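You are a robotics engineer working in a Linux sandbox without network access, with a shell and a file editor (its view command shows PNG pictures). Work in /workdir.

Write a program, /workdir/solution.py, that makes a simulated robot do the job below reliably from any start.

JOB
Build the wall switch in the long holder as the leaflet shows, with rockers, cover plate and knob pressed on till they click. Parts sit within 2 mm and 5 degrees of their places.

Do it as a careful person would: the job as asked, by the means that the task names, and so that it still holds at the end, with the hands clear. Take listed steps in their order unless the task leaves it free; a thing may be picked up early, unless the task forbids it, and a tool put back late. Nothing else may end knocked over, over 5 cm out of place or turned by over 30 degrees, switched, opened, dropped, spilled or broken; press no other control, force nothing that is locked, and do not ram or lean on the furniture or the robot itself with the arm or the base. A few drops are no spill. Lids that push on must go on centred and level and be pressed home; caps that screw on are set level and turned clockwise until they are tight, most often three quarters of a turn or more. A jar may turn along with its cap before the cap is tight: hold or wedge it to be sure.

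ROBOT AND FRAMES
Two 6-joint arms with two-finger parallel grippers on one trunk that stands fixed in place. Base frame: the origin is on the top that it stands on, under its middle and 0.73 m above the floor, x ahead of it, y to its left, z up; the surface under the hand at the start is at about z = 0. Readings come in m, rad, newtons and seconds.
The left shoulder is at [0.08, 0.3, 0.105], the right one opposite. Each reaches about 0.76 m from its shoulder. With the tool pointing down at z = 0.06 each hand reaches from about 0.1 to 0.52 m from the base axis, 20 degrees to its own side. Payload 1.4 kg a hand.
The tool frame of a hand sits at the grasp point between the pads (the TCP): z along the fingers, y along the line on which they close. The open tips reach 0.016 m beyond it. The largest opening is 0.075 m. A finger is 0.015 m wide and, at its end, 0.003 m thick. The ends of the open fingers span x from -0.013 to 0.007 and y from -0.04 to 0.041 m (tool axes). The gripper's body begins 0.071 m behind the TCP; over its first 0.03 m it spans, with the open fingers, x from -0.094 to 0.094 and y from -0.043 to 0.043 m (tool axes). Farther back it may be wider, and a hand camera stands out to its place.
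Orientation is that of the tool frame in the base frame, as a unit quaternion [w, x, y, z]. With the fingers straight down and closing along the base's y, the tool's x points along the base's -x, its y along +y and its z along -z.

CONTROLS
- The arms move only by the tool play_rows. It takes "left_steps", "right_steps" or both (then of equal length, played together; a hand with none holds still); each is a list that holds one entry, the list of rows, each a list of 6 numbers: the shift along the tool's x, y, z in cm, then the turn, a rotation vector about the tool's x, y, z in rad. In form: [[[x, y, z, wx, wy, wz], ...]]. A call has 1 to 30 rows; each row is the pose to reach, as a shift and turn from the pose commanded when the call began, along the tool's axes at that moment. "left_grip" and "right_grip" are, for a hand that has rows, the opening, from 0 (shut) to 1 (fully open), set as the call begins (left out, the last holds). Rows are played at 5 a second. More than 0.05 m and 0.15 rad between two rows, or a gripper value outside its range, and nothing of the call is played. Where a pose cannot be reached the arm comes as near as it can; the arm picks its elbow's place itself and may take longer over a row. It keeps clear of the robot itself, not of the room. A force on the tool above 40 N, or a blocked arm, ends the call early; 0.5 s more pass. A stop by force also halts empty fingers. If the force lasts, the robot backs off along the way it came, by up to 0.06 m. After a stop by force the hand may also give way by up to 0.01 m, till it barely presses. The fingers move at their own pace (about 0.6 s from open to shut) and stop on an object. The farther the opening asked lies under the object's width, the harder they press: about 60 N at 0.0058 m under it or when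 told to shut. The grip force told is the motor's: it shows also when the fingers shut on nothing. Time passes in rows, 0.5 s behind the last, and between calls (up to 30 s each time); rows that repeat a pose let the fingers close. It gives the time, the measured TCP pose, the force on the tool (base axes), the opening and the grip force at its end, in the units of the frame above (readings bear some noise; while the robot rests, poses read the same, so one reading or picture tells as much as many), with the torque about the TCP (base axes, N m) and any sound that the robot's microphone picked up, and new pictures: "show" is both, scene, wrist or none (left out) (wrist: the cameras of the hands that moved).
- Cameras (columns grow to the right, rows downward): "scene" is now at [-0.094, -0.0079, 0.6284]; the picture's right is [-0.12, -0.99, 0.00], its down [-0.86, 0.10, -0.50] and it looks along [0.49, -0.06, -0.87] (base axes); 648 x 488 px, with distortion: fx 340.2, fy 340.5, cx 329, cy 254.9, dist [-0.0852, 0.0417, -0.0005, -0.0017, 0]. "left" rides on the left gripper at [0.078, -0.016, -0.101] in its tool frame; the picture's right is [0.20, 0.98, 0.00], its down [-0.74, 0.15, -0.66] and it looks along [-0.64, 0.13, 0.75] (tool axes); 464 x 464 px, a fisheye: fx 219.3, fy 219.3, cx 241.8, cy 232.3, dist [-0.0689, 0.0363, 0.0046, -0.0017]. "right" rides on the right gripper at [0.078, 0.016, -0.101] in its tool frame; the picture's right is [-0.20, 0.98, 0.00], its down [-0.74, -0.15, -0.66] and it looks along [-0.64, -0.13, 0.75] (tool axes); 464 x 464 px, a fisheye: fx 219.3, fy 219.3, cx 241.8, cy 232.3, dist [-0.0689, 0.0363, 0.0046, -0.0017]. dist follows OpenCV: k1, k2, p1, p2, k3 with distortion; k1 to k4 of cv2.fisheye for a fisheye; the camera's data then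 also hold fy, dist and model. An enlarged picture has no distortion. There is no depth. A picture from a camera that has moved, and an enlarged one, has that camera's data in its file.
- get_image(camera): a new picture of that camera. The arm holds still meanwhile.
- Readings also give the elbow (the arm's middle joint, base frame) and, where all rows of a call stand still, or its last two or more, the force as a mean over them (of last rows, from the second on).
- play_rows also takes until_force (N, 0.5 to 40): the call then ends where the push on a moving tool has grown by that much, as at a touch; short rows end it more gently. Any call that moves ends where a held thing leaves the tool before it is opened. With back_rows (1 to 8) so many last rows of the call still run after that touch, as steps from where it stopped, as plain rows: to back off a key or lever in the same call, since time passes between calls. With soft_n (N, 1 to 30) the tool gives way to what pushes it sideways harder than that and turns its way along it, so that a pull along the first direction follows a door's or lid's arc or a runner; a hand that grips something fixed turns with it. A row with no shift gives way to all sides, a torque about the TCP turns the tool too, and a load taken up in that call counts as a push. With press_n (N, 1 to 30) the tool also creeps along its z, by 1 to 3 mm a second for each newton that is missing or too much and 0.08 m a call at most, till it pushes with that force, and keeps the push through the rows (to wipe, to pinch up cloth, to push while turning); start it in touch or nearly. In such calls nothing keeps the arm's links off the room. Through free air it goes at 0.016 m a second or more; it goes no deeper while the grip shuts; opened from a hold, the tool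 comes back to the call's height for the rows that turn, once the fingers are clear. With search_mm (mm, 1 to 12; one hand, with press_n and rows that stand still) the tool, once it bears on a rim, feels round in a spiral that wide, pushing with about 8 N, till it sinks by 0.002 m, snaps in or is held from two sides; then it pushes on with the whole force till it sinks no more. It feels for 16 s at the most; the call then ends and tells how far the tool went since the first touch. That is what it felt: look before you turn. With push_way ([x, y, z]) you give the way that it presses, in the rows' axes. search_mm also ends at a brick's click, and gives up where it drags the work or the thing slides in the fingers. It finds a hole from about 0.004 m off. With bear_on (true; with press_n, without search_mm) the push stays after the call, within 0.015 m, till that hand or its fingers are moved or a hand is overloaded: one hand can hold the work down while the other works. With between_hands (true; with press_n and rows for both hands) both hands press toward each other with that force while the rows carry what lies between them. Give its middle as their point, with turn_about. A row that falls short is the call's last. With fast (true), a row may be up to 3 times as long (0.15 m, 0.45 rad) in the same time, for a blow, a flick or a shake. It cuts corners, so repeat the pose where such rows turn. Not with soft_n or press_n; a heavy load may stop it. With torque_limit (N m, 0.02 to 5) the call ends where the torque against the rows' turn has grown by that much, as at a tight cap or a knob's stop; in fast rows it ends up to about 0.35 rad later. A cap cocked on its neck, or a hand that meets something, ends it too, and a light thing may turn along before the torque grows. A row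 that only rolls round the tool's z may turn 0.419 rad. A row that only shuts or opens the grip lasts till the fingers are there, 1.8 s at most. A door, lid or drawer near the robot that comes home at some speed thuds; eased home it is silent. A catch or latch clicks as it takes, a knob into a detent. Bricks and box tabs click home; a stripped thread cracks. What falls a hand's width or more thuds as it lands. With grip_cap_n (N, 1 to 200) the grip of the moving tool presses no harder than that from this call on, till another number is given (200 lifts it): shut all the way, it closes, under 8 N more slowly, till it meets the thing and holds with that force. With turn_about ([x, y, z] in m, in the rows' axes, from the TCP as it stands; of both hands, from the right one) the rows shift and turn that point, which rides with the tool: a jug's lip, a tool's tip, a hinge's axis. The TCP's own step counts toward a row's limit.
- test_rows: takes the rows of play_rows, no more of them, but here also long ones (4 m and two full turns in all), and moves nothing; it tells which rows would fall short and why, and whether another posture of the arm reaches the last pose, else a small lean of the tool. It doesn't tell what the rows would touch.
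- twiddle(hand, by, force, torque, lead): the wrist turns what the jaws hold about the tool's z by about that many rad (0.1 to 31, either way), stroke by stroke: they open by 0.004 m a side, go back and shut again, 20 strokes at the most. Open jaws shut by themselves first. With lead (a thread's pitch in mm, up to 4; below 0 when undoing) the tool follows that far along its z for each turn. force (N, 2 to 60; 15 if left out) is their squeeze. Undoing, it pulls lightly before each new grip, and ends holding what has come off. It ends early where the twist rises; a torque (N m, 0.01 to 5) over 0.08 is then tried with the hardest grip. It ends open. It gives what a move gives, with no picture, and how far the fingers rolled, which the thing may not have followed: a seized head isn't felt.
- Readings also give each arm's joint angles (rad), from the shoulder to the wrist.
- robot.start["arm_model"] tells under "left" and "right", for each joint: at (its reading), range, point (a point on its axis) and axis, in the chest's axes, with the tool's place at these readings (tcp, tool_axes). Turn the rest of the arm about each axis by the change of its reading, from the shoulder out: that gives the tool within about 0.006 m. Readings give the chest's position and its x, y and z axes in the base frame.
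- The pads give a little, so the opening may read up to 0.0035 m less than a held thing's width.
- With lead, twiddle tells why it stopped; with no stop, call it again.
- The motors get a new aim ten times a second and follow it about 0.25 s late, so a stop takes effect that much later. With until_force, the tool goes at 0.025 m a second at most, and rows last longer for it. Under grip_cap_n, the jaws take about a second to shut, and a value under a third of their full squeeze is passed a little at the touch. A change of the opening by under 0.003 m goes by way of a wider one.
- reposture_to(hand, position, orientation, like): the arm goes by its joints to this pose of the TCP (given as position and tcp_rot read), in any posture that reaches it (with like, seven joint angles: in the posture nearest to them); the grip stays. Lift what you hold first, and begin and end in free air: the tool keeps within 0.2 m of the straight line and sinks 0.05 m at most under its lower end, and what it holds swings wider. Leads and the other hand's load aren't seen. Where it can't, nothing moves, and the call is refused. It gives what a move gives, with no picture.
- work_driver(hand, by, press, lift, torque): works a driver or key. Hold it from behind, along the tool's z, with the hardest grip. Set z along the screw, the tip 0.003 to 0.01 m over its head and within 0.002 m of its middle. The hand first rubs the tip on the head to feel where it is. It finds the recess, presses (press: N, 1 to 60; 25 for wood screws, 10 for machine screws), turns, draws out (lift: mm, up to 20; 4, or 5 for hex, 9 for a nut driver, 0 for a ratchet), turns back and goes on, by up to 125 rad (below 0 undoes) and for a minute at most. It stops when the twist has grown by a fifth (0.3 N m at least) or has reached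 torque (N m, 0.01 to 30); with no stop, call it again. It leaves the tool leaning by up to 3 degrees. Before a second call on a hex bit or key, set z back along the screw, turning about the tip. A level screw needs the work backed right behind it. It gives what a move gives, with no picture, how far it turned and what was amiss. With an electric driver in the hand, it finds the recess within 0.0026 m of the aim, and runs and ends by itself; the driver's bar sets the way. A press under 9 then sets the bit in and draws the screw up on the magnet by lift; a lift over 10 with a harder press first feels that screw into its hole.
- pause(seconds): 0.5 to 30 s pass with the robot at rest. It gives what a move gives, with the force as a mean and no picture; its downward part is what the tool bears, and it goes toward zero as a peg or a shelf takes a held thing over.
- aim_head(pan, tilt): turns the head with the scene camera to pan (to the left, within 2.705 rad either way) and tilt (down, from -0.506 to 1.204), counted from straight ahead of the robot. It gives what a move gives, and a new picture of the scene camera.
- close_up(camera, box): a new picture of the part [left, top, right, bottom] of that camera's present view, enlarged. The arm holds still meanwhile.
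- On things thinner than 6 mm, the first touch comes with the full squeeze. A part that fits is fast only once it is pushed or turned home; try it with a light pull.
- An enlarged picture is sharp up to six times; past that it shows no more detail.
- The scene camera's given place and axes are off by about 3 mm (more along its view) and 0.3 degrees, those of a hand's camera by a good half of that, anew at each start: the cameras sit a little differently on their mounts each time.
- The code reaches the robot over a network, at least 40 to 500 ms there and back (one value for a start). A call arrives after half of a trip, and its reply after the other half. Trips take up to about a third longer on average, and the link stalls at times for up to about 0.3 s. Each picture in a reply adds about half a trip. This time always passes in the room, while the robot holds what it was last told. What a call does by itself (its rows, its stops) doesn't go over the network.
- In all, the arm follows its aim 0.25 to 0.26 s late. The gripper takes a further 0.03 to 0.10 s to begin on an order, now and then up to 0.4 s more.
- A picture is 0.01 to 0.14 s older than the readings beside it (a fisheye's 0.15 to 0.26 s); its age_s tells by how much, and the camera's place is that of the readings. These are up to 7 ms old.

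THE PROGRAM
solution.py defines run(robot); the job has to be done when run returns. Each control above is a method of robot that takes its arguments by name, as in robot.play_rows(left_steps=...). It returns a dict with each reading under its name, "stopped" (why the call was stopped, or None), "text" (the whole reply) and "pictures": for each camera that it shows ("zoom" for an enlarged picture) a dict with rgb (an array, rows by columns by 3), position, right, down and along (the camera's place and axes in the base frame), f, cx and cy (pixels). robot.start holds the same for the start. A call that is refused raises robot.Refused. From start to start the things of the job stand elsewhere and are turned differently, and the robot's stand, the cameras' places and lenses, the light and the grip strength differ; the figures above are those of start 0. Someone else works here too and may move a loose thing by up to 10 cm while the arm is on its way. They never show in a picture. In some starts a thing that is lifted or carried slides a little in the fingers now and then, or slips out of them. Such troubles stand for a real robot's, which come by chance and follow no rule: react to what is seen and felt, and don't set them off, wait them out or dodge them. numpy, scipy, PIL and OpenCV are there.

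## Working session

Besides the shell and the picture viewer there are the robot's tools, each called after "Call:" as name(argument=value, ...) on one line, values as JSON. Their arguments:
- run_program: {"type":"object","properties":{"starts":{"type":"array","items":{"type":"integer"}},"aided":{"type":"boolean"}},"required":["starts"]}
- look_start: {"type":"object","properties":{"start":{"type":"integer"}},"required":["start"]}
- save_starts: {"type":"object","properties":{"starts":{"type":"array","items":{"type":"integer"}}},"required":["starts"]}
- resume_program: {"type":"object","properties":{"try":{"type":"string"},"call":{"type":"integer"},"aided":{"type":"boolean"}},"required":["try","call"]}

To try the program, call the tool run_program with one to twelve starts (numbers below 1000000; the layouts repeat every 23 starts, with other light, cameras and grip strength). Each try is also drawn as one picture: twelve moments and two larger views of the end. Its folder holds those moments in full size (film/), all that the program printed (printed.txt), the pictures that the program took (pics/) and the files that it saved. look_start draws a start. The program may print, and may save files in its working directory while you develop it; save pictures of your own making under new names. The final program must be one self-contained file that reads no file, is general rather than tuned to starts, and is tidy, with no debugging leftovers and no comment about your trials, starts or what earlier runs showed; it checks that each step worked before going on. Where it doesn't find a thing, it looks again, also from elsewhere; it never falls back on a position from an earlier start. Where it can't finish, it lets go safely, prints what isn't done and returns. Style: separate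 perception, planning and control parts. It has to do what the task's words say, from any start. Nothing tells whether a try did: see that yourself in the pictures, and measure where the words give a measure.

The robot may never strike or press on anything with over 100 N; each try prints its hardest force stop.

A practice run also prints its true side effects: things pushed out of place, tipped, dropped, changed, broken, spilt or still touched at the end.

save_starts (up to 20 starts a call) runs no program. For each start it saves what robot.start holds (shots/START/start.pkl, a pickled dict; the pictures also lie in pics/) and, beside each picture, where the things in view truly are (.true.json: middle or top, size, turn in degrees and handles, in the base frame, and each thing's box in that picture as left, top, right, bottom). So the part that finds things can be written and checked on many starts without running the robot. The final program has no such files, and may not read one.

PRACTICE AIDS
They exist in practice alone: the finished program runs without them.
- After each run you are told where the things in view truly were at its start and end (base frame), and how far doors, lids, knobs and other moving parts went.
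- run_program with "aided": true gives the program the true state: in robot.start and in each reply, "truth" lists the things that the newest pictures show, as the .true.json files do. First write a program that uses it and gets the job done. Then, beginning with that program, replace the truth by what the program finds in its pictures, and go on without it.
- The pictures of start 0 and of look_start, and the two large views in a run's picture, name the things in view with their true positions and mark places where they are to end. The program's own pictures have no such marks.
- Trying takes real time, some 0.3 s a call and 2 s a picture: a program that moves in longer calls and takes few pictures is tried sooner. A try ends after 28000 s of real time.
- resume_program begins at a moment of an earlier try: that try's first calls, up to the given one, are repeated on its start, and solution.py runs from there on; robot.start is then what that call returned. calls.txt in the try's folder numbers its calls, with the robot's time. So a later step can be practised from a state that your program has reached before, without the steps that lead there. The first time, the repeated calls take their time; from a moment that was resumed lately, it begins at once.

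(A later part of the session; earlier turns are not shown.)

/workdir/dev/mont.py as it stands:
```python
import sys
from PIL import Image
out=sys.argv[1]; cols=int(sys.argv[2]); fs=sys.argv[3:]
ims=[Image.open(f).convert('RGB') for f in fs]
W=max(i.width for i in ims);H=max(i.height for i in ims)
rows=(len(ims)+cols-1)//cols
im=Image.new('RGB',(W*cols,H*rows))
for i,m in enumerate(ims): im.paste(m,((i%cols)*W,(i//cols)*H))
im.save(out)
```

Call:
run_program(starts=[140,141,143,144,145,146,147,148,149,150,151,152])

```text
start 140: the program ran to its end; ended at 752 s after 409 calls; force stops 0; side effects: none; picture: runs/038_start140/film.png
truly, at the start (base frame, m): switch frame middle [0.103, -0.114, 0.006], turned -41.0 degrees; switch body middle [0.323, -0.282, 0.01], turned 151.0 degrees; contact slider middle [0.4, -0.037, 0.006], turned 165.0 degrees; switch body middle [0.472, -0.478, 0.01], turned -82.0 degrees; contact slider middle [0.169, -0.28, 0.006], turned -164.0 degrees; switch body middle [0.295, -0.481, 0.01], turned 28.0 degrees; contact slider middle [0.487, -0.134, 0.006], turned 108.0 degrees; dimmer module middle [0.544, -0.181, 0.015], turned -81.0 degrees; red rocker middle [0.412, -0.117, 0.006], turned -35.0 degrees; white rocker middle [0.614, -0.282, 0.006], turned 84.0 degrees; white rocker middle [0.451, -0.276, 0.006], turned 38.0 degrees; cover plate middle [0.181, 0.049, 0.004], turned -75.0 degrees; dimmer knob middle [0.156, -0.224, 0.008], turned 21.0 degrees; wall switch leaflet middle [0.493, 0.077, 0.133], turned -48.0 degrees; contact deck middle [0.598, -0.491, 0.008], turned -48.0 degrees; contact deck middle [0.665, -0.424, 0.008], turned -40.0 degrees
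truly, at the end (base frame, m): switch frame middle [0.297, -0.135, 0.017], turned -45.0 degrees; contact slider middle [0.271, -0.108, 0.034], turned -135.0 degrees; switch body middle [0.306, -0.144, 0.024], turned 135.0 degrees; switch body middle [0.271, -0.109, 0.024], turned -45.0 degrees; contact slider middle [0.287, -0.126, 0.034], turned -135.0 degrees; dimmer module middle [0.324, -0.161, 0.029], turned 135.0 degrees; red rocker middle [0.271, -0.109, 0.039], turned 134.0 degrees; white rocker middle [0.306, -0.144, 0.039], turned 135.0 degrees; white rocker middle [0.288, -0.126, 0.039], turned 134.0 degrees; cover plate middle [0.297, -0.135, 0.027], turned -45.0 degrees; dimmer knob middle [0.324, -0.161, 0.042], turned 157.0 degrees; wall switch leaflet middle [0.493, 0.077, 0.133], turned -48.0 degrees
The wall switch is built.

start 141: the program ran to its end; ended at 628 s after 334 calls; force stops 0; side effects: none; picture: runs/038_start141/film.png
truly, at the start (base frame, m): switch frame middle [0.164, 0.203, 0.006], turned -4.0 degrees; switch body middle [0.216, -0.01, 0.01], turned 139.0 degrees; contact slider middle [0.289, -0.183, 0.006], turned 8.0 degrees; switch body middle [0.443, -0.326, 0.01], turned -152.0 degrees; contact slider middle [0.213, -0.158, 0.006], turned 158.0 degrees; switch body middle [0.16, -0.223, 0.01], turned 173.0 degrees; contact slider middle [0.348, -0.145, 0.006], turned 170.0 degrees; dimmer module middle [0.419, -0.106, 0.015], turned -8.0 degrees; red rocker middle [0.09, -0.096, 0.006], turned 174.0 degrees; white rocker middle [0.177, 0.104, 0.006], turned -116.0 degrees; white rocker middle [0.421, 0.048, 0.006], turned 179.0 degrees; cover plate middle [0.356, 0.194, 0.004], turned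 -132.0 degrees; dimmer knob middle [0.236, -0.201, 0.008], turned -78.0 degrees; contact deck middle [0.37, -0.47, 0.008], turned -85.0 degrees; contact deck middle [0.465, -0.47, 0.008], turned -96.0 degrees; contact deck middle [0.275, -0.47, 0.008], turned -93.0 degrees
truly, at the end (base frame, m): switch frame middle [0.315, -0.005, 0.017], turned -90.0 degrees; switch body middle [0.316, -0.017, 0.024], turned -90.0 degrees; dimmer module middle [0.316, -0.042, 0.029], turned 90.0 degrees; red rocker middle [0.316, 0.033, 0.039], turned 90.0 degrees; white rocker middle [0.316, 0.008, 0.039], turned -90.0 degrees; white rocker middle [0.316, -0.017, 0.039], turned 90.0 degrees; cover plate middle [0.315, -0.005, 0.027], turned -90.0 degrees; dimmer knob middle [0.316, -0.042, 0.042], turned 73.0 degrees; contact deck middle [0.275, -0.47, 0.008], turned -93.0 degrees; rear plate middle [0.275, -0.59, 0.041], turned -86.0 degrees; contact deck middle [0.37, -0.47, 0.008], turned -85.0 degrees; front plate middle [0.37, -0.59, 0.009], turned -95.0 degrees; contact deck middle [0.465, -0.47, 0.008], turned -96.0 degrees; marking plate middle [0.465, -0.59, 0.004], turned -83.0 degrees
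The wall switch is built.

start 143: the program ran to its end; ended at 899 s after 429 calls; force stops 0; side effects: none; picture: runs/038_start143/film.png
truly, at the start (base frame, m): switch frame middle [0.225, 0.461, 0.006], turned 71.0 degrees; switch body middle [0.137, 0.163, 0.01], turned 141.0 degrees; contact slider middle [0.153, 0.27, 0.006], turned -145.0 degrees; switch body middle [0.331, -0.099, 0.01], turned 8.0 degrees; contact slider middle [0.376, 0.056, 0.006], turned 94.0 degrees; switch body middle [0.227, 0.004, 0.01], turned -172.0 degrees; contact slider middle [0.42, 0.171, 0.006], turned -119.0 degrees; dimmer module middle [0.432, -0.145, 0.015], turned 1.0 degrees; red rocker middle [0.369, -0.195, 0.006], turned 115.0 degrees; white rocker middle [0.443, 0.033, 0.006], turned -126.0 degrees; white rocker middle [0.299, 0.055, 0.006], turned -156.0 degrees; cover plate middle [0.427, 0.461, 0.004], turned 51.0 degrees; dimmer knob middle [0.21, -0.109, 0.008], turned -179.0 degrees; contact deck middle [0.37, -0.27, 0.008], turned -85.0 degrees; contact deck middle [0.465, -0.27, 0.008], turned -96.0 degrees; front plate middle [0.37, -0.39, 0.009], turned -95.0 degrees
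truly, at the end (base frame, m): switch frame middle [0.315, 0.195, 0.017], turned 90.0 degrees; switch body middle [0.315, 0.207, 0.024], turned -90.0 degrees; contact slider middle [0.315, 0.182, 0.034], turned -180.0 degrees; contact slider middle [0.315, 0.232, 0.034], turned 0.0 degrees; dimmer module middle [0.315, 0.157, 0.029], turned 90.0 degrees; red rocker middle [0.315, 0.232, 0.039], turned 89.0 degrees; white rocker middle [0.315, 0.182, 0.039], turned 89.0 degrees; white rocker middle [0.315, 0.207, 0.039], turned 89.0 degrees; cover plate middle [0.315, 0.195, 0.027], turned 90.0 degrees; dimmer knob middle [0.315, 0.157, 0.042], turned -91.0 degrees; rear plate middle [0.275, -0.39, 0.041], turned -86.0 degrees; contact deck middle [0.275, -0.27, 0.008], turned -93.0 degrees; front plate middle [0.37, -0.39, 0.009], turned -95.0 degrees; contact deck middle [0.37, -0.27, 0.008], turned -85.0 degrees; marking plate middle [0.465, -0.39, 0.004], turned -83.0 degrees; flat spindle middle [0.455, -0.68, 0.048], turned -90.0 degrees
contact slider: the contact slider is not where it was seen
The wall switch is built.

start 144: the program ran to its end; ended at 838 s after 383 calls; force stops 0; side effects: none; picture: runs/038_start144/film.png
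truly, at the start (base frame, m): switch frame middle [0.214, 0.241, 0.006], turned 166.0 degrees; switch body middle [0.344, -0.118, 0.01], turned -155.0 degrees; contact slider middle [0.362, 0.238, 0.006], turned 163.0 degrees; switch body middle [0.066, -0.098, 0.01], turned -158.0 degrees; contact slider middle [0.426, 0.03, 0.006], turned -6.0 degrees; switch body middle [0.255, -0.198, 0.01], turned 117.0 degrees; contact slider middle [0.206, -0.12, 0.006], turned 2.0 degrees; dimmer module middle [0.421, -0.111, 0.015], turned -118.0 degrees; red rocker middle [0.275, -0.099, 0.006], turned 140.0 degrees; white rocker middle [0.418, 0.206, 0.006], turned 170.0 degrees; white rocker middle [0.202, 0.101, 0.006], turned 10.0 degrees; cover plate middle [0.414, 0.419, 0.004], turned -46.0 degrees; dimmer knob middle [0.245, -0.273, 0.008], turned -172.0 degrees; contact deck middle [0.37, -0.37, 0.008], turned -85.0 degrees; contact deck middle [0.465, -0.37, 0.008], turned -96.0 degrees; contact deck middle [0.275, -0.37, 0.008], turned -93.0 degrees
truly, at the end (base frame, m): switch frame middle [0.315, 0.095, 0.017], turned 90.0 degrees; contact slider middle [0.316, 0.132, 0.034], turned 180.0 degrees; contact slider middle [0.316, 0.108, 0.034], turned -1.0 degrees; switch body middle [0.316, 0.082, 0.024], turned 90.0 degrees; dimmer module middle [0.316, 0.058, 0.029], turned -90.0 degrees; red rocker middle [0.316, 0.132, 0.039], turned 89.0 degrees; white rocker middle [0.316, 0.082, 0.039], turned 89.0 degrees; white rocker middle [0.316, 0.108, 0.039], turned -91.0 degrees; cover plate middle [0.315, 0.095, 0.027], turned -90.0 degrees; dimmer knob middle [0.316, 0.058, 0.042], turned 9.0 degrees; rear plate middle [0.275, -0.49, 0.041], turned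 -86.0 degrees; contact deck middle [0.275, -0.37, 0.008], turned -93.0 degrees; front plate middle [0.37, -0.49, 0.009], turned -95.0 degrees; contact deck middle [0.37, -0.37, 0.008], turned -85.0 degrees; marking plate middle [0.465, -0.49, 0.004], turned -83.0 degrees; contact deck middle [0.465, -0.37, 0.008], turned -96.0 degrees
switch body: the switch body is not where it was seen
switch body: the right arm was stopped: stopped in row 4 (right hand): the held thing left the tool; the commanded pose is now the measured one
white rocker: the white rocker is not in the fingers
The wall switch is built.

start 145: the program ran to its end; ended at 613 s after 343 calls; force stops 0; side effects: none; picture: runs/038_start145/film.png
truly, at the start (base frame, m): switch frame middle [0.237, 0.19, 0.006], turned -30.0 degrees; switch body middle [0.235, -0.022, 0.01], turned 102.0 degrees; contact slider middle [0.346, -0.207, 0.006], turned 140.0 degrees; switch body middle [0.176, 0.04, 0.01], turned -167.0 degrees; contact slider middle [0.431, -0.018, 0.006], turned 99.0 degrees; switch body middle [0.285, -0.225, 0.01], turned -102.0 degrees; contact slider middle [0.263, -0.289, 0.006], turned 73.0 degrees; dimmer module middle [0.481, -0.355, 0.015], turned 20.0 degrees; red rocker middle [0.313, -0.315, 0.006], turned -2.0 degrees; white rocker middle [0.457, 0.054, 0.006], turned 15.0 degrees; white rocker middle [0.41, -0.327, 0.006], turned -36.0 degrees; cover plate middle [0.395, 0.191, 0.004], turned 83.0 degrees; dimmer knob middle [0.085, 0.007, 0.008], turned -178.0 degrees; contact deck middle [0.37, -0.47, 0.008], turned -85.0 degrees; contact deck middle [0.465, -0.47, 0.008], turned -96.0 degrees; contact deck middle [0.275, -0.47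, 0.008], turned -93.0 degrees
truly, at the end (base frame, m): switch frame middle [0.315, -0.005, 0.017], turned -90.0 degrees; switch body middle [0.315, -0.017, 0.024], turned 90.0 degrees; contact slider middle [0.315, -0.017, 0.034], turned 0.0 degrees; dimmer module middle [0.316, -0.042, 0.029], turned 90.0 degrees; red rocker middle [0.315, 0.033, 0.039], turned 90.0 degrees; white rocker middle [0.315, -0.017, 0.039], turned -90.0 degrees; white rocker middle [0.315, 0.008, 0.039], turned 89.0 degrees; cover plate middle [0.315, -0.005, 0.027], turned 90.0 degrees; dimmer knob middle [0.316, -0.042, 0.042], turned -26.0 degrees; contact deck middle [0.275, -0.47, 0.008], turned -93.0 degrees; rear plate middle [0.275, -0.59, 0.041], turned -86.0 degrees; contact deck middle [0.37, -0.47, 0.008], turned -85.0 degrees; front plate middle [0.37, -0.59, 0.009], turned -95.0 degrees; contact deck middle [0.465, -0.47, 0.008], turned -96.0 degrees; marking plate middle [0.465, -0.59, 0.004], turned -83.0 degrees
The wall switch is built.

start 146: the program ran to its end; ended at 622 s after 343 calls; force stops 0; side effects: none; picture: runs/038_start146/film.png
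truly, at the start (base frame, m): switch frame middle [0.109, -0.072, 0.006], turned -94.0 degrees; switch body middle [0.183, 0.02, 0.01], turned -28.0 degrees; contact slider middle [0.209, -0.375, 0.006], turned 169.0 degrees; switch body middle [0.323, -0.285, 0.01], turned 43.0 degrees; contact slider middle [0.408, -0.164, 0.006], turned -74.0 degrees; switch body middle [0.184, -0.514, 0.01], turned -16.0 degrees; contact slider middle [0.222, -0.109, 0.006], turned -107.0 degrees; dimmer module middle [0.254, -0.235, 0.015], turned -86.0 degrees; red rocker middle [0.368, 0.026, 0.006], turned -101.0 degrees; white rocker middle [0.482, -0.28, 0.006], turned 44.0 degrees; white rocker middle [0.411, -0.038, 0.006], turned 49.0 degrees; cover plate middle [0.136, 0.164, 0.004], turned -19.0 degrees; dimmer knob middle [0.404, -0.27, 0.008], turned 31.0 degrees; contact deck middle [0.37, -0.57, 0.008], turned -85.0 degrees; contact deck middle [0.465, -0.57, 0.008], turned -96.0 degrees; contact deck middle [0.275, -0.57, 0.008], turned -93.0 degrees
truly, at the end (base frame, m): switch frame middle [0.315, -0.105, 0.017], turned -90.0 degrees; switch body middle [0.316, -0.118, 0.024], turned 90.0 degrees; dimmer module middle [0.316, -0.143, 0.029], turned 90.0 degrees; red rocker middle [0.316, -0.068, 0.039], turned -90.0 degrees; white rocker middle [0.316, -0.118, 0.039], turned 90.0 degrees; white rocker middle [0.316, -0.093, 0.039], turned 90.0 degrees; cover plate middle [0.315, -0.105, 0.027], turned 90.0 degrees; dimmer knob middle [0.316, -0.143, 0.042], turned -149.0 degrees; contact deck middle [0.275, -0.57, 0.008], turned -93.0 degrees; rear plate middle [0.275, -0.69, 0.041], turned -86.0 degrees; contact deck middle [0.37, -0.57, 0.008],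 turned -85.0 degrees; front plate middle [0.37, -0.69, 0.009], turned -95.0 degrees; contact deck middle [0.465, -0.57, 0.008], turned -96.0 degrees; marking plate middle [0.465, -0.69, 0.004], turned -83.0 degrees
cover plate: the cover plate has shifted too far in the fingers
The wall switch is built.

start 147: the program ran to its end; ended at 714 s after 362 calls; force stops 0; side effects: none; picture: runs/038_start147/film.png
truly, at the start (base frame, m): switch frame middle [0.289, 0.336, 0.006], turned 148.0 degrees; switch body middle [0.439, 0.032, 0.01], turned 63.0 degrees; contact slider middle [0.432, -0.246, 0.006], turned 178.0 degrees; switch body middle [0.095, -0.058, 0.01], turned 16.0 degrees; contact slider middle [0.393, -0.082, 0.006], turned 179.0 degrees; switch body middle [0.171, -0.173, 0.01], turned -119.0 degrees; contact slider middle [0.186, -0.101, 0.006], turned -100.0 degrees; dimmer module middle [0.19, -0.03, 0.015], turned 0.0 degrees; red rocker middle [0.453, 0.17, 0.006], turned 142.0 degrees; white rocker middle [0.393, 0.144, 0.006], turned 164.0 degrees; white rocker middle [0.207, 0.056, 0.006], turned 6.0 degrees; cover plate middle [0.168, 0.176, 0.004], turned 142.0 degrees; dimmer knob middle [0.26, -0.094, 0.008], turned 7.0 degrees; contact deck middle [0.37, -0.32, 0.008], turned -85.0 degrees; contact deck middle [0.465, -0.32, 0.008], turned -96.0 degrees; contact deck middle [0.275, -0.32, 0.008], turned -93.0 degrees
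truly, at the end (base frame, m): switch frame middle [0.315, 0.145, 0.017], turned 90.0 degrees; switch body middle [0.316, 0.158, 0.024], turned -90.0 degrees; contact slider middle [0.316, 0.157, 0.034], turned 180.0 degrees; dimmer module middle [0.316, 0.108, 0.029], turned 90.0 degrees; red rocker middle [0.316, 0.183, 0.039], turned 91.0 degrees; white rocker middle [0.316, 0.158, 0.039], turned 89.0 degrees; white rocker middle [0.316, 0.133, 0.039], turned -90.0 degrees; cover plate middle [0.315, 0.145, 0.027], turned 90.0 degrees; dimmer knob middle [0.316, 0.108, 0.042], turned 67.0 degrees; rear plate middle [0.275, -0.44, 0.041], turned -86.0 degrees; contact deck middle [0.275, -0.32, 0.008], turned -93.0 degrees; front plate middle [0.37, -0.44, 0.009], turned -95.0 degrees; contact deck middle [0.37, -0.32, 0.008], turned -85.0 degrees; marking plate middle [0.465, -0.44, 0.004], turned -83.0 degrees; contact deck middle [0.465, -0.32, 0.008], turned -96.0 degrees; flat spindle middle [0.455, -0.73, 0.048], turned -90.0 degrees
switch body: the left arm was stopped: stopped in row 3 (left hand): the held thing left the tool; the commanded pose is now the measured one
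The wall switch is built.

start 148: the program ran to its end; ended at 1006 s after 404 calls; force stops 0; side effects: none; picture: runs/038_start148/film.png
truly, at the start (base frame, m): switch frame middle [0.179, 0.03, 0.006], turned -127.0 degrees; switch body middle [0.199, -0.174, 0.01], turned -171.0 degrees; contact slider middle [0.231, -0.228, 0.006], turned -10.0 degrees; switch body middle [0.197, -0.078, 0.01], turned 89.0 degrees; contact slider middle [0.105, -0.163, 0.006], turned 115.0 degrees; switch body middle [0.413, -0.198, 0.01], turned 136.0 degrees; contact slider middle [0.356, 0.011, 0.006], turned 144.0 degrees; dimmer module middle [0.072, -0.441, 0.015], turned 113.0 degrees; red rocker middle [0.314, -0.403, 0.006], turned 42.0 degrees; white rocker middle [0.277, -0.28, 0.006], turned 123.0 degrees; white rocker middle [0.55, -0.419, 0.006], turned -170.0 degrees; cover plate middle [0.231, 0.187, 0.004], turned 7.0 degrees; dimmer knob middle [0.408, -0.388, 0.008], turned -114.0 degrees; contact deck middle [0.37, -0.57, 0.008], turned -85.0 degrees; contact deck middle [0.465, -0.57, 0.008], turned -96.0 degrees; wall switch leaflet middle [0.61, -0.07, 0.133], turned -88.0 degrees
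truly, at the end (base frame, m): switch frame middle [0.315, -0.105, 0.017], turned -90.0 degrees; switch body middle [0.314, -0.118, 0.024], turned 90.0 degrees; contact slider middle [0.314, -0.118, 0.034], turned -179.0 degrees; dimmer module middle [0.314, -0.143, 0.029], turned -90.0 degrees; red rocker middle [0.315, -0.068, 0.039], turned 89.0 degrees; white rocker middle [0.315, -0.093, 0.039], turned -91.0 degrees; white rocker middle [0.314, -0.118, 0.039], turned -90.0 degrees; cover plate middle [0.315, -0.105, 0.027], turned -90.0 degrees; dimmer knob middle [0.314, -0.143, 0.042], turned 93.0 degrees; contact deck middle [0.275, -0.57, 0.008], turned -93.0 degrees; rear plate middle [0.275, -0.69, 0.041], turned -86.0 degrees; contact deck middle [0.37, -0.57, 0.008], turned -85.0 degrees; front plate middle [0.37, -0.69, 0.009], turned -95.0 degrees; contact deck middle [0.465, -0.57, 0.008], turned -96.0 degrees; marking plate middle [0.465, -0.69, 0.004], turned -83.0 degrees
dimmer module: the right arm was stopped: stopped in row 3 (right hand): the held thing left the tool; the commanded pose is now the measured one
The wall switch is built.

start 149: the program ran to its end; ended at 567 s after 320 calls; force stops 0; side effects: none; picture: runs/038_start149/film.png
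truly, at the start (base frame, m): switch frame middle [0.183, 0.145, 0.006], turned -138.0 degrees; switch body middle [0.337, -0.376, 0.01], turned -80.0 degrees; contact slider middle [0.36, -0.241, 0.006], turned 101.0 degrees; switch body middle [0.097, -0.071, 0.01], turned -19.0 degrees; contact slider middle [0.419, 0.004, 0.006], turned -13.0 degrees; switch body middle [0.462, -0.178, 0.01], turned 14.0 degrees; contact slider middle [0.227, -0.379, 0.006], turned 161.0 degrees; dimmer module middle [0.484, -0.43, 0.015], turned -110.0 degrees; red rocker middle [0.201, -0.018, 0.006], turned -154.0 degrees; white rocker middle [0.109, -0.159, 0.006], turned 41.0 degrees; white rocker middle [0.183, -0.256, 0.006], turned -67.0 degrees; cover plate middle [0.427, 0.105, 0.004], turned 115.0 degrees; dimmer knob middle [0.35, -0.453, 0.008], turned 108.0 degrees; wall switch leaflet middle [0.609, -0.181, 0.133], turned -93.0 degrees; contact deck middle [0.37, -0.57, 0.008], turned -85.0 degrees; contact deck middle [0.465, -0.57, 0.008], turned -96.0 degrees
truly, at the end (base frame, m): switch frame middle [0.315, -0.105, 0.017], turned -90.0 degrees; switch body middle [0.315, -0.117, 0.024], turned -90.0 degrees; contact slider middle [0.315, -0.117, 0.034], turned 0.0 degrees; switch body middle [0.315, -0.093, 0.024], turned 90.0 degrees; dimmer module middle [0.315, -0.143, 0.029], turned 90.0 degrees; red rocker middle [0.315, -0.068, 0.039], turned -91.0 degrees; white rocker middle [0.315, -0.093, 0.039], turned 90.0 degrees; white rocker middle [0.315, -0.117, 0.039], turned 89.0 degrees; cover plate middle [0.315, -0.105, 0.027], turned 90.0 degrees; dimmer knob middle [0.315, -0.143, 0.042], turned -42.0 degrees; contact deck middle [0.275,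 -0.57, 0.008], turned -93.0 degrees; rear plate middle [0.275, -0.69, 0.041], turned -86.0 degrees; contact deck middle [0.37, -0.57, 0.008], turned -85.0 degrees; front plate middle [0.37, -0.69, 0.009], turned -95.0 degrees; contact deck middle [0.465, -0.57, 0.008], turned -96.0 degrees; marking plate middle [0.465, -0.69, 0.004], turned -83.0 degrees
switch frame: the switch frame is not where it was seen
The wall switch is built.

start 150: the program ran to its end; ended at 813 s after 438 calls; force stops 0; side effects: none; picture: runs/038_start150/film.png
truly, at the start (base frame, m): switch frame middle [0.009, -0.191, 0.006], turned 23.0 degrees; switch body middle [0.349, -0.265, 0.01], turned 163.0 degrees; contact slider middle [0.128, -0.072, 0.006], turned 86.0 degrees; switch body middle [0.377, -0.315, 0.01], turned -35.0 degrees; contact slider middle [0.426, -0.2, 0.006], turned 17.0 degrees; switch body middle [0.605, -0.208, 0.01], turned 55.0 degrees; contact slider middle [0.292, -0.486, 0.006], turned -78.0 degrees; dimmer module middle [0.144, -0.254, 0.015], turned 65.0 degrees; red rocker middle [0.349, -0.169, 0.006], turned 145.0 degrees; white rocker middle [0.501, -0.257, 0.006], turned -157.0 degrees; white rocker middle [0.342, -0.442, 0.006], turned -17.0 degrees; cover plate middle [0.193, 0.011, 0.004], turned 145.0 degrees; dimmer knob middle [0.246, -0.291, 0.008], turned -139.0 degrees; contact deck middle [0.527, -0.491, 0.008], turned -48.0 degrees; contact deck middle [0.594, -0.424, 0.008], turned -40.0 degrees; contact deck middle [0.661, -0.357, 0.008], turned -51.0 degrees
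truly, at the end (base frame, m): switch frame middle [0.226, -0.135, 0.017], turned -45.0 degrees; switch body middle [0.217, -0.126, 0.024], turned -44.0 degrees; switch body middle [0.2, -0.109, 0.024], turned 136.0 degrees; contact slider middle [0.2, -0.108, 0.034], turned -134.0 degrees; switch body middle [0.235, -0.144, 0.024], turned -45.0 degrees; dimmer module middle [0.253, -0.161, 0.029], turned 135.0 degrees; red rocker middle [0.2, -0.109, 0.039], turned -46.0 degrees; white rocker middle [0.235, -0.144, 0.039], turned -46.0 degrees; white rocker middle [0.217, -0.126, 0.039], turned 134.0 degrees; cover plate middle [0.226, -0.135, 0.027], turned -45.0 degrees; dimmer knob middle [0.253, -0.161, 0.042], turned 88.0 degrees; wall switch leaflet middle [0.468, 0.021, 0.133], turned -39.0 degrees; contact deck middle [0.527, -0.491, 0.008], turned -48.0 degrees
switch frame: the right arm was stopped: it has no room there
switch body: the switch body is not where it was seen
The wall switch is built.

start 151: the program ran to its end; ended at 658 s after 352 calls; force stops 0; side effects: none; picture: runs/038_start151/film.png
truly, at the start (base frame, m): switch frame middle [0.24, 0.355, 0.006], turned 24.0 degrees; switch body middle [0.213, 0.079, 0.01], turned 15.0 degrees; contact slider middle [0.229, 0.144, 0.006], turned 131.0 degrees; switch body middle [0.218, -0.019, 0.01], turned -167.0 degrees; contact slider middle [0.216, -0.109, 0.006], turned -149.0 degrees; switch body middle [0.413, -0.282, 0.01], turned 60.0 degrees; contact slider middle [0.301, -0.176, 0.006], turned -96.0 degrees; dimmer module middle [0.132, -0.124, 0.015], turned -171.0 degrees; red rocker middle [0.319, -0.27, 0.006], turned 64.0 degrees; white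 rocker middle [0.359, 0.223, 0.006], turned 147.0 degrees; white rocker middle [0.213, -0.246, 0.006], turned 73.0 degrees; cover plate middle [0.387, 0.335, 0.004], turned 82.0 degrees; dimmer knob middle [0.414, 0.111, 0.008], turned 103.0 degrees; contact deck middle [0.37, -0.37, 0.008], turned -85.0 degrees; contact deck middle [0.465, -0.37, 0.008], turned -96.0 degrees; wall switch leaflet middle [0.562, 0.204, 0.133], turned -92.0 degrees
truly, at the end (base frame, m): switch frame middle [0.315, 0.095, 0.017], turned -90.0 degrees; switch body middle [0.314, 0.108, 0.024], turned -90.0 degrees; dimmer module middle [0.315, 0.058, 0.029], turned 90.0 degrees; red rocker middle [0.315, 0.133, 0.039], turned 89.0 degrees; white rocker middle [0.314, 0.108, 0.039], turned 89.0 degrees; white rocker middle [0.315, 0.083, 0.039], turned 89.0 degrees; cover plate middle [0.315, 0.095, 0.027], turned 90.0 degrees; dimmer knob middle [0.315, 0.058, 0.042], turned 133.0 degrees; rear plate middle [0.275, -0.49, 0.041], turned -86.0 degrees; contact deck middle [0.275, -0.37, 0.008], turned -93.0 degrees; front plate middle [0.37, -0.49, 0.009], turned -95.0 degrees; contact deck middle [0.37, -0.37, 0.008], turned -85.0 degrees; marking plate middle [0.465, -0.49, 0.004], turned -83.0 degrees; contact deck middle [0.465, -0.37, 0.008], turned -96.0 degrees
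white rocker: the white rocker has shifted too far in the fingers
The wall switch is built.

start 152: the program ran to its end; ended at 632 s after 309 calls; force stops 0; side effects: none; picture: runs/038_start152/film.png
truly, at the start (base frame, m): switch frame middle [0.263, 0.203, 0.006], turned -89.0 degrees; switch body middle [0.186, 0.166, 0.01], turned 57.0 degrees; contact slider middle [0.174, 0.064, 0.006], turned 159.0 degrees; switch body middle [0.18, -0.047, 0.01], turned -23.0 degrees; contact slider middle [0.219, 0.013, 0.006], turned -44.0 degrees; switch body middle [0.291, -0.136, 0.01], turned -55.0 degrees; contact slider middle [0.439, -0.25, 0.006], turned -97.0 degrees; dimmer module middle [0.328, -0.208, 0.015], turned 138.0 degrees; red rocker middle [0.44, -0.082, 0.006], turned -32.0 degrees; white rocker middle [0.366, -0.146, 0.006], turned -152.0 degrees; white rocker middle [0.346, -0.287, 0.006], turned 100.0 degrees; cover plate middle [0.384, 0.154, 0.004], turned -26.0 degrees; dimmer knob middle [0.177, 0.022, 0.008], turned 99.0 degrees; contact deck middle [0.37, -0.47, 0.008], turned -85.0 degrees; contact deck middle [0.465, -0.47, 0.008], turned -96.0 degrees; contact deck middle [0.275, -0.47, 0.008], turned -93.0 degrees
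truly, at the end (base frame, m): switch frame middle [0.315, -0.005, 0.017], turned -90.0 degrees; switch body middle [0.314, -0.017, 0.024], turned 90.0 degrees; dimmer module middle [0.315, -0.042, 0.029], turned -90.0 degrees; red rocker middle [0.314, 0.033, 0.039], turned 89.0 degrees; white rocker middle [0.314, 0.008, 0.039], turned -91.0 degrees; white rocker middle [0.314, -0.017, 0.039], turned -91.0 degrees; cover plate middle [0.315, -0.005, 0.027], turned -90.0 degrees; dimmer knob middle [0.315, -0.042, 0.042], turned 8.0 degrees; contact deck middle [0.275, -0.47, 0.008], turned -93.0 degrees; rear plate middle [0.275, -0.59, 0.041], turned -86.0 degrees; contact deck middle [0.37, -0.47, 0.008], turned -85.0 degrees; front plate middle [0.37, -0.59, 0.009], turned -95.0 degrees; contact deck middle [0.465, -0.47, 0.008], turned -96.0 degrees; marking plate middle [0.465, -0.59, 0.004], turned -83.0 degrees
The wall switch is built.
```

```bash
cd /workdir && for s in 144 150 151 146; do echo "=== $s"; grep -B7 -A3 "SETBACK.*\(in the fingers\|no room\)" runs/038_start$s/log.txt | cut -c1-210; done; grep -h "   #" runs/036*/log.txt runs/038*/log.txt | grep -v "snap\|left the tool" | sed 's/^[0-9]* [0-9.]* *//; s/[0-9.]\+/N/g' | sort | uniq -c | sort -rn | cut -c1-220
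```

```text
=== 144
269 518.8   PUSH red rocker True
272 522.1   CONFIRM red rocker [0.93, 0.92] [ 0.  -0.1 -0.4  1.2  0.6 -0. ] 
272 522.1 == 10 white rocker
272 522.1 LEG left whi 207,104 0.87 turn 180 lean -0 cant 0 open 56 cost 0.0 0.2s
274 528.6   locate [0.94] miss [ 2.7  2.9 83.8  0.3 -0.5 -0.2] moved [-1.7 -1.2  0.1] jump [ 0.1  0.9 -0.6 -0.1  0.1 -0. ]
276 531.8   locate [0.98] miss [ 0.5 -0.4 30.3 -0.3  0.4 -0.2] moved [-1.3 -0.6  0.2] jump [ 0.4  0.3 -0.2 -0.   0.2 -0. ]
278 534.2   locate [0.97] miss [-0.   0.9 -0.2  0.2  0.9  0.3] moved [-2.5  0.1 -0.1] jump [ 1.9  0.5 -0.1 -0.   0.9 -0.1]
280 536.8 !! SETBACK in fetch : the white rocker is not in the fingers []
288 544.3    tumbled head whi 205,102 0.96 merit 145 7s rival 38
295 618.3    tumbled hand whi 206,101 0.97 merit 189 9s rival 0
295 618.3    tumbled hand whi 206,101 0.96 merit 189 8s rival 0
=== 150
33 46.5    find []
34 46.5    find []
35 46.5    find ['slider 288,-486 0.84']
35 46.5 SEARCHED 13 missing []
35 46.5 LEG right frame 11,-193 0.96 turn 0 lean -12 cant 0 open 70 cost 7.9 RELAY [ 260. -360.  180.] 14.3s
35 46.5    route right [-0.04 -0.21  0.1 ] [0.02 0.02 0.01] 41 11.8s
37 82.7    #  right hand out of reach, approached as far as the arm can: row 14 (row 14: joint 1 at its end (1 is at the shoulder); short by 0.003 m and 0.087 rad)
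38 83.8 !! SETBACK in fetch : the right arm was stopped: it has no room there []
38 83.8 LEG right frame 11,-193 0.96 turn -1 lean 12 cant 7 open 63 cost 12.0 RELAY [ 260. -360.  180.] 15.6s
40 103.2   locate [0.92] miss [-4.2 -2.8 77.3 -0.7 -0.2 -0.2] moved [ 1.6  0.  -0.2] jump [-1.1  2.3  3.4 -0.8 -0.2  0.1]
42 106.4   locate [0.94] miss [ 0.7 -0.3 25.1 -0.4  0.1 -0.4] moved [-0.  -0.4  0.1] jump [ 0.6  0.2  0.5 -0.2  0.2  0.1]
=== 151
244 444.4   locate [0.91] miss [ 0.6  0.1 84.3 -0.1 -0.3  0.4] moved [-0.3 -0.1  0.1] jump [-0.4 -0.1 -1.4  0.  -0.3  0. ]
246 447.9   locate [0.93] miss [-0.2 -1.3 30.2  0.1 -0.   0.1] moved [-0.2  0.2  0. ] jump [ 0.3  0.2 -0.6 -0.1  0.1  0. ]
248 450.5   locate [0.92] miss [ 0.2  0.8  0.1  0.  -0.4  0. ] moved [ 1.   0.2 -0.2] jump [ 1.1 -0.1 -0.4 -0.   0.4 -0. ]
250 453.8   got 39.3 hold [ 0.9 -0.  -0.2 -0.  -0.   0. ] err [-5.5  2.  -0.7 -3.7 -0.7  0.6]
252 457.5   bring [0.87] hold [ 0.3  0.2  0.8 -0.1 -0.3 -0.3]
254 460.2   watch insert [0.9, 0.97] miss [-0.7  1.3 29.7 -0.2  0.1  0.1] hold [ 0.3  0.2  0.8 -0.2 -0.6 -0.2] jump [-1.8  0.5  0.1  0.3 -0.4  0.1] Fz 1.5
256 463.4   watch line_up [0.74, 0.76, 0.76, 0.95] miss [  1.4  -1.4   7.7  -0.  -14.7   0.4] hold [-0.9  0.   0.7 -0.  14.4  0.2] jump [-0.1  0.2  0.   0.1  0.1  0. ] Fz 1.0
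256 463.4 !! SETBACK in line_up : the white rocker has shifted too far in the fingers []
257 465.7   park  [200. 180.   0.  -0.   0.  60.] lean -14
259 470.5   bring [0.78, 0.79, 0.81] hold [-0.5 -0.   0.4 -0.4  5.6 -0. ]
264 479.0   set down []
=== 146
277 484.0   locate [0.92] miss [-8.2 20.5 80.4  1.6  1.   0. ] moved [ 2.3 -2.  -0.2] jump [-2.4 -4.6  1.4  1.2 -0.2  0.1]
279 487.4   locate [0.96] miss [ 0.1  2.1 26.7  0.1  0.1 -0.2] moved [ 0.3 -0.7 -0. ] jump [ 0.1 -1.   0.3  0.2  0.1 -0. ]
281 490.1   locate [0.97] miss [ 0.1  0.4 -1.1  0.1 -0.  -0. ] moved [ 0.3 -0.3  0.1] jump [-0.2 -0.4  0.2  0.1 -0.   0. ]
283 492.7   locate [0.97] miss [ 0.3 -0.6  1.3 -0.4  0.1 -0. ] moved [-0.2 -0.  -0. ] jump [-0.1  0.  -0.2 -0.  -0.1 -0. ]
285 495.3   locate [0.97] miss [-0.5  0.3 -0.9  0.3  0.2  0.1] moved [ 0.2 -0.  -0. ] jump [-0.  -0.1  0.4  0.   0.  -0. ]
287 498.7   got 58.8 hold [-0.1 -0.   0.8 -0.   0.2 -0. ] err [-15.2 -15.3   7.3   5.4   1.5   1. ]
289 504.2   bring [0.57] hold [-1.   0.   0.6  0.1 12.8 -0.1]
289 504.2 !! SETBACK in insert : the cover plate has shifted too far in the fingers []
290 505.9   park  [ 200. -200.    0.   -0.    0.  120.] lean -13
293 517.5   bring [0.85] hold [-1.1  0.2  0.7 -0.1 13.  -0.2]
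298 525.8   set down []
      1 #  right hand out of reach, approached as far as the arm can: row N (row N: the arm can't take that pose from this posture; short by N m and N rad)
      1 #  right hand out of reach, approached as far as the arm can: row N (row N: joint N at its end (N is at the shoulder); short by N m and N rad)
```

```bash
cd /workdir && sed -n 277,282p runs/038_start144/calls.log | cut -c1-260; sed -n 36,39p runs/038_start150/calls.log | cut -c1-330; grep -h "can't take that pose" runs/036*/calls.log runs/038*/calls.log | cut -c1-400; python dev/mont.py dev/m.png 3 runs/038_start151/dbg/{254,256,259}.jpg runs/038_start146/dbg/{289,293}.jpg runs/038_start144/dbg/278.jpg
```

```text
277 534.2 play_rows {'left_steps': '7x[0.02, 0.09, 3.02, -0.01, -0.01, -0.0]'} ([0.1994, 0.0999, 0.0195], [0.8, -1.1, 1.0], 0.0562, [0.803, 0.075, 0.0, 2.183, 0.888, 1.557, 0.965]) []
278 534.2 close_up {'camera': 'left', 'box': [170, 146, 307, 283]}  []
279 535.6 play_rows {'left_steps': '1x[0.0, 0.0, 0.0, 0.0, 0.0, 0.0]', 'left_grip': 0.0} ([0.1997, 0.0999, 0.0189], [1.1, -1.7, 1.6], 0.0393, [0.801, 0.077, 0.0, 2.185, 0.883, 1.553, 0.965]) []
280 536.8 play_rows {'left_steps': '3x[0.05, 0.01, -2.33, 0.0, 0.0, -0.0]'} ([0.1995, 0.0994, 0.0408], [0.1, -0.3, -1.2], 0.0, [0.801, 0.045, 0.0, 2.124, 0.981, 1.55, 0.965]) []
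281 538.0 play_rows {'left_steps': '1x[0.0, 0.0, 0.0, 0.0, 0.0, 0.0]', 'left_grip': 0.16} ([0.1991, 0.0996, 0.0413], [1.1, -1.8, 1.3], 0.012, [0.801, 0.038, 0.0, 2.129, 0.977, 1.55, 0.965]) []
282 539.4 play_rows {'left_steps': '4x[0.07, -0.02, -3.0, -0.0, 0.0, -0.0]'} ([0.2004, 0.0994, 0.0707], [-0.6, 0.0, -1.4], 0.012, [0.796, 0.009, 0.0, 2.039, 1.1, 1.548, 0.963]) []
36 79.3 play_rows {'right_steps': '24x[36.76, 11.11, -4.09, -0.05, -0.42, -2.84]', 'right_grip': 0.93} ([0.1435, -0.1672, 0.1953], [0.0, 0.3, 0.6], 0.0701, [1.326, -0.398, 0.0, 1.869, 1.518, 1.791, -0.298]) []
37 82.7 play_rows {'right_steps': '30x[4.52, 19.59, 2.92, 0.02, -0.07, -1.89]', 'right_grip': 0.93} ([-0.0527, -0.195, 0.2163], [0.2, 0.9, 0.0], 0.0701, [3.018, -0.634, 0.0, 1.976, 1.447, 2.037, -0.403]) ['right hand out of reach, approached as far as the arm can: row 14 (row 14: joint 1 at its end (1 is at the shoulder); short 
38 83.8 play_rows {'right_steps': '3x[1.51, -1.27, 0.36, -0.12, 0.16, 0.13]'} ([-0.041, -0.178, 0.2181], [-0.7, -0.1, -1.0], 0.0701, [2.754, -0.499, 0.0, 1.869, 1.518, 1.918, -0.459]) []
39 103.2 play_rows {'right_steps': '16x[1.64, 7.59, 9.16, -0.58, -0.16, -0.27]', 'right_grip': 0.84} ([-0.0314, -0.211, 0.1041], [-1.4, 0.4, 1.4], 0.0629, [2.389, -0.454, 0.0, 2.241, 1.391, 1.354, -1.101]) []
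116 200.1 play_rows {'right_steps': '1x[0.0, 0.0, 0.0, 0.0, 0.0, 0.0]', 'right_grip': 0.16} ([0.2493, -0.1821, 0.0374], [0.4, 0.4, 1.2], 0.0122, [0.405, -0.182, 0.0, 2.335, 0.935, 1.632, 1.524]) ["right hand out of reach, approached as far as the arm can: row 1 (row 1: the arm can't take that pose from this posture; short by 0.0 m and 0.052 rad)"]
```

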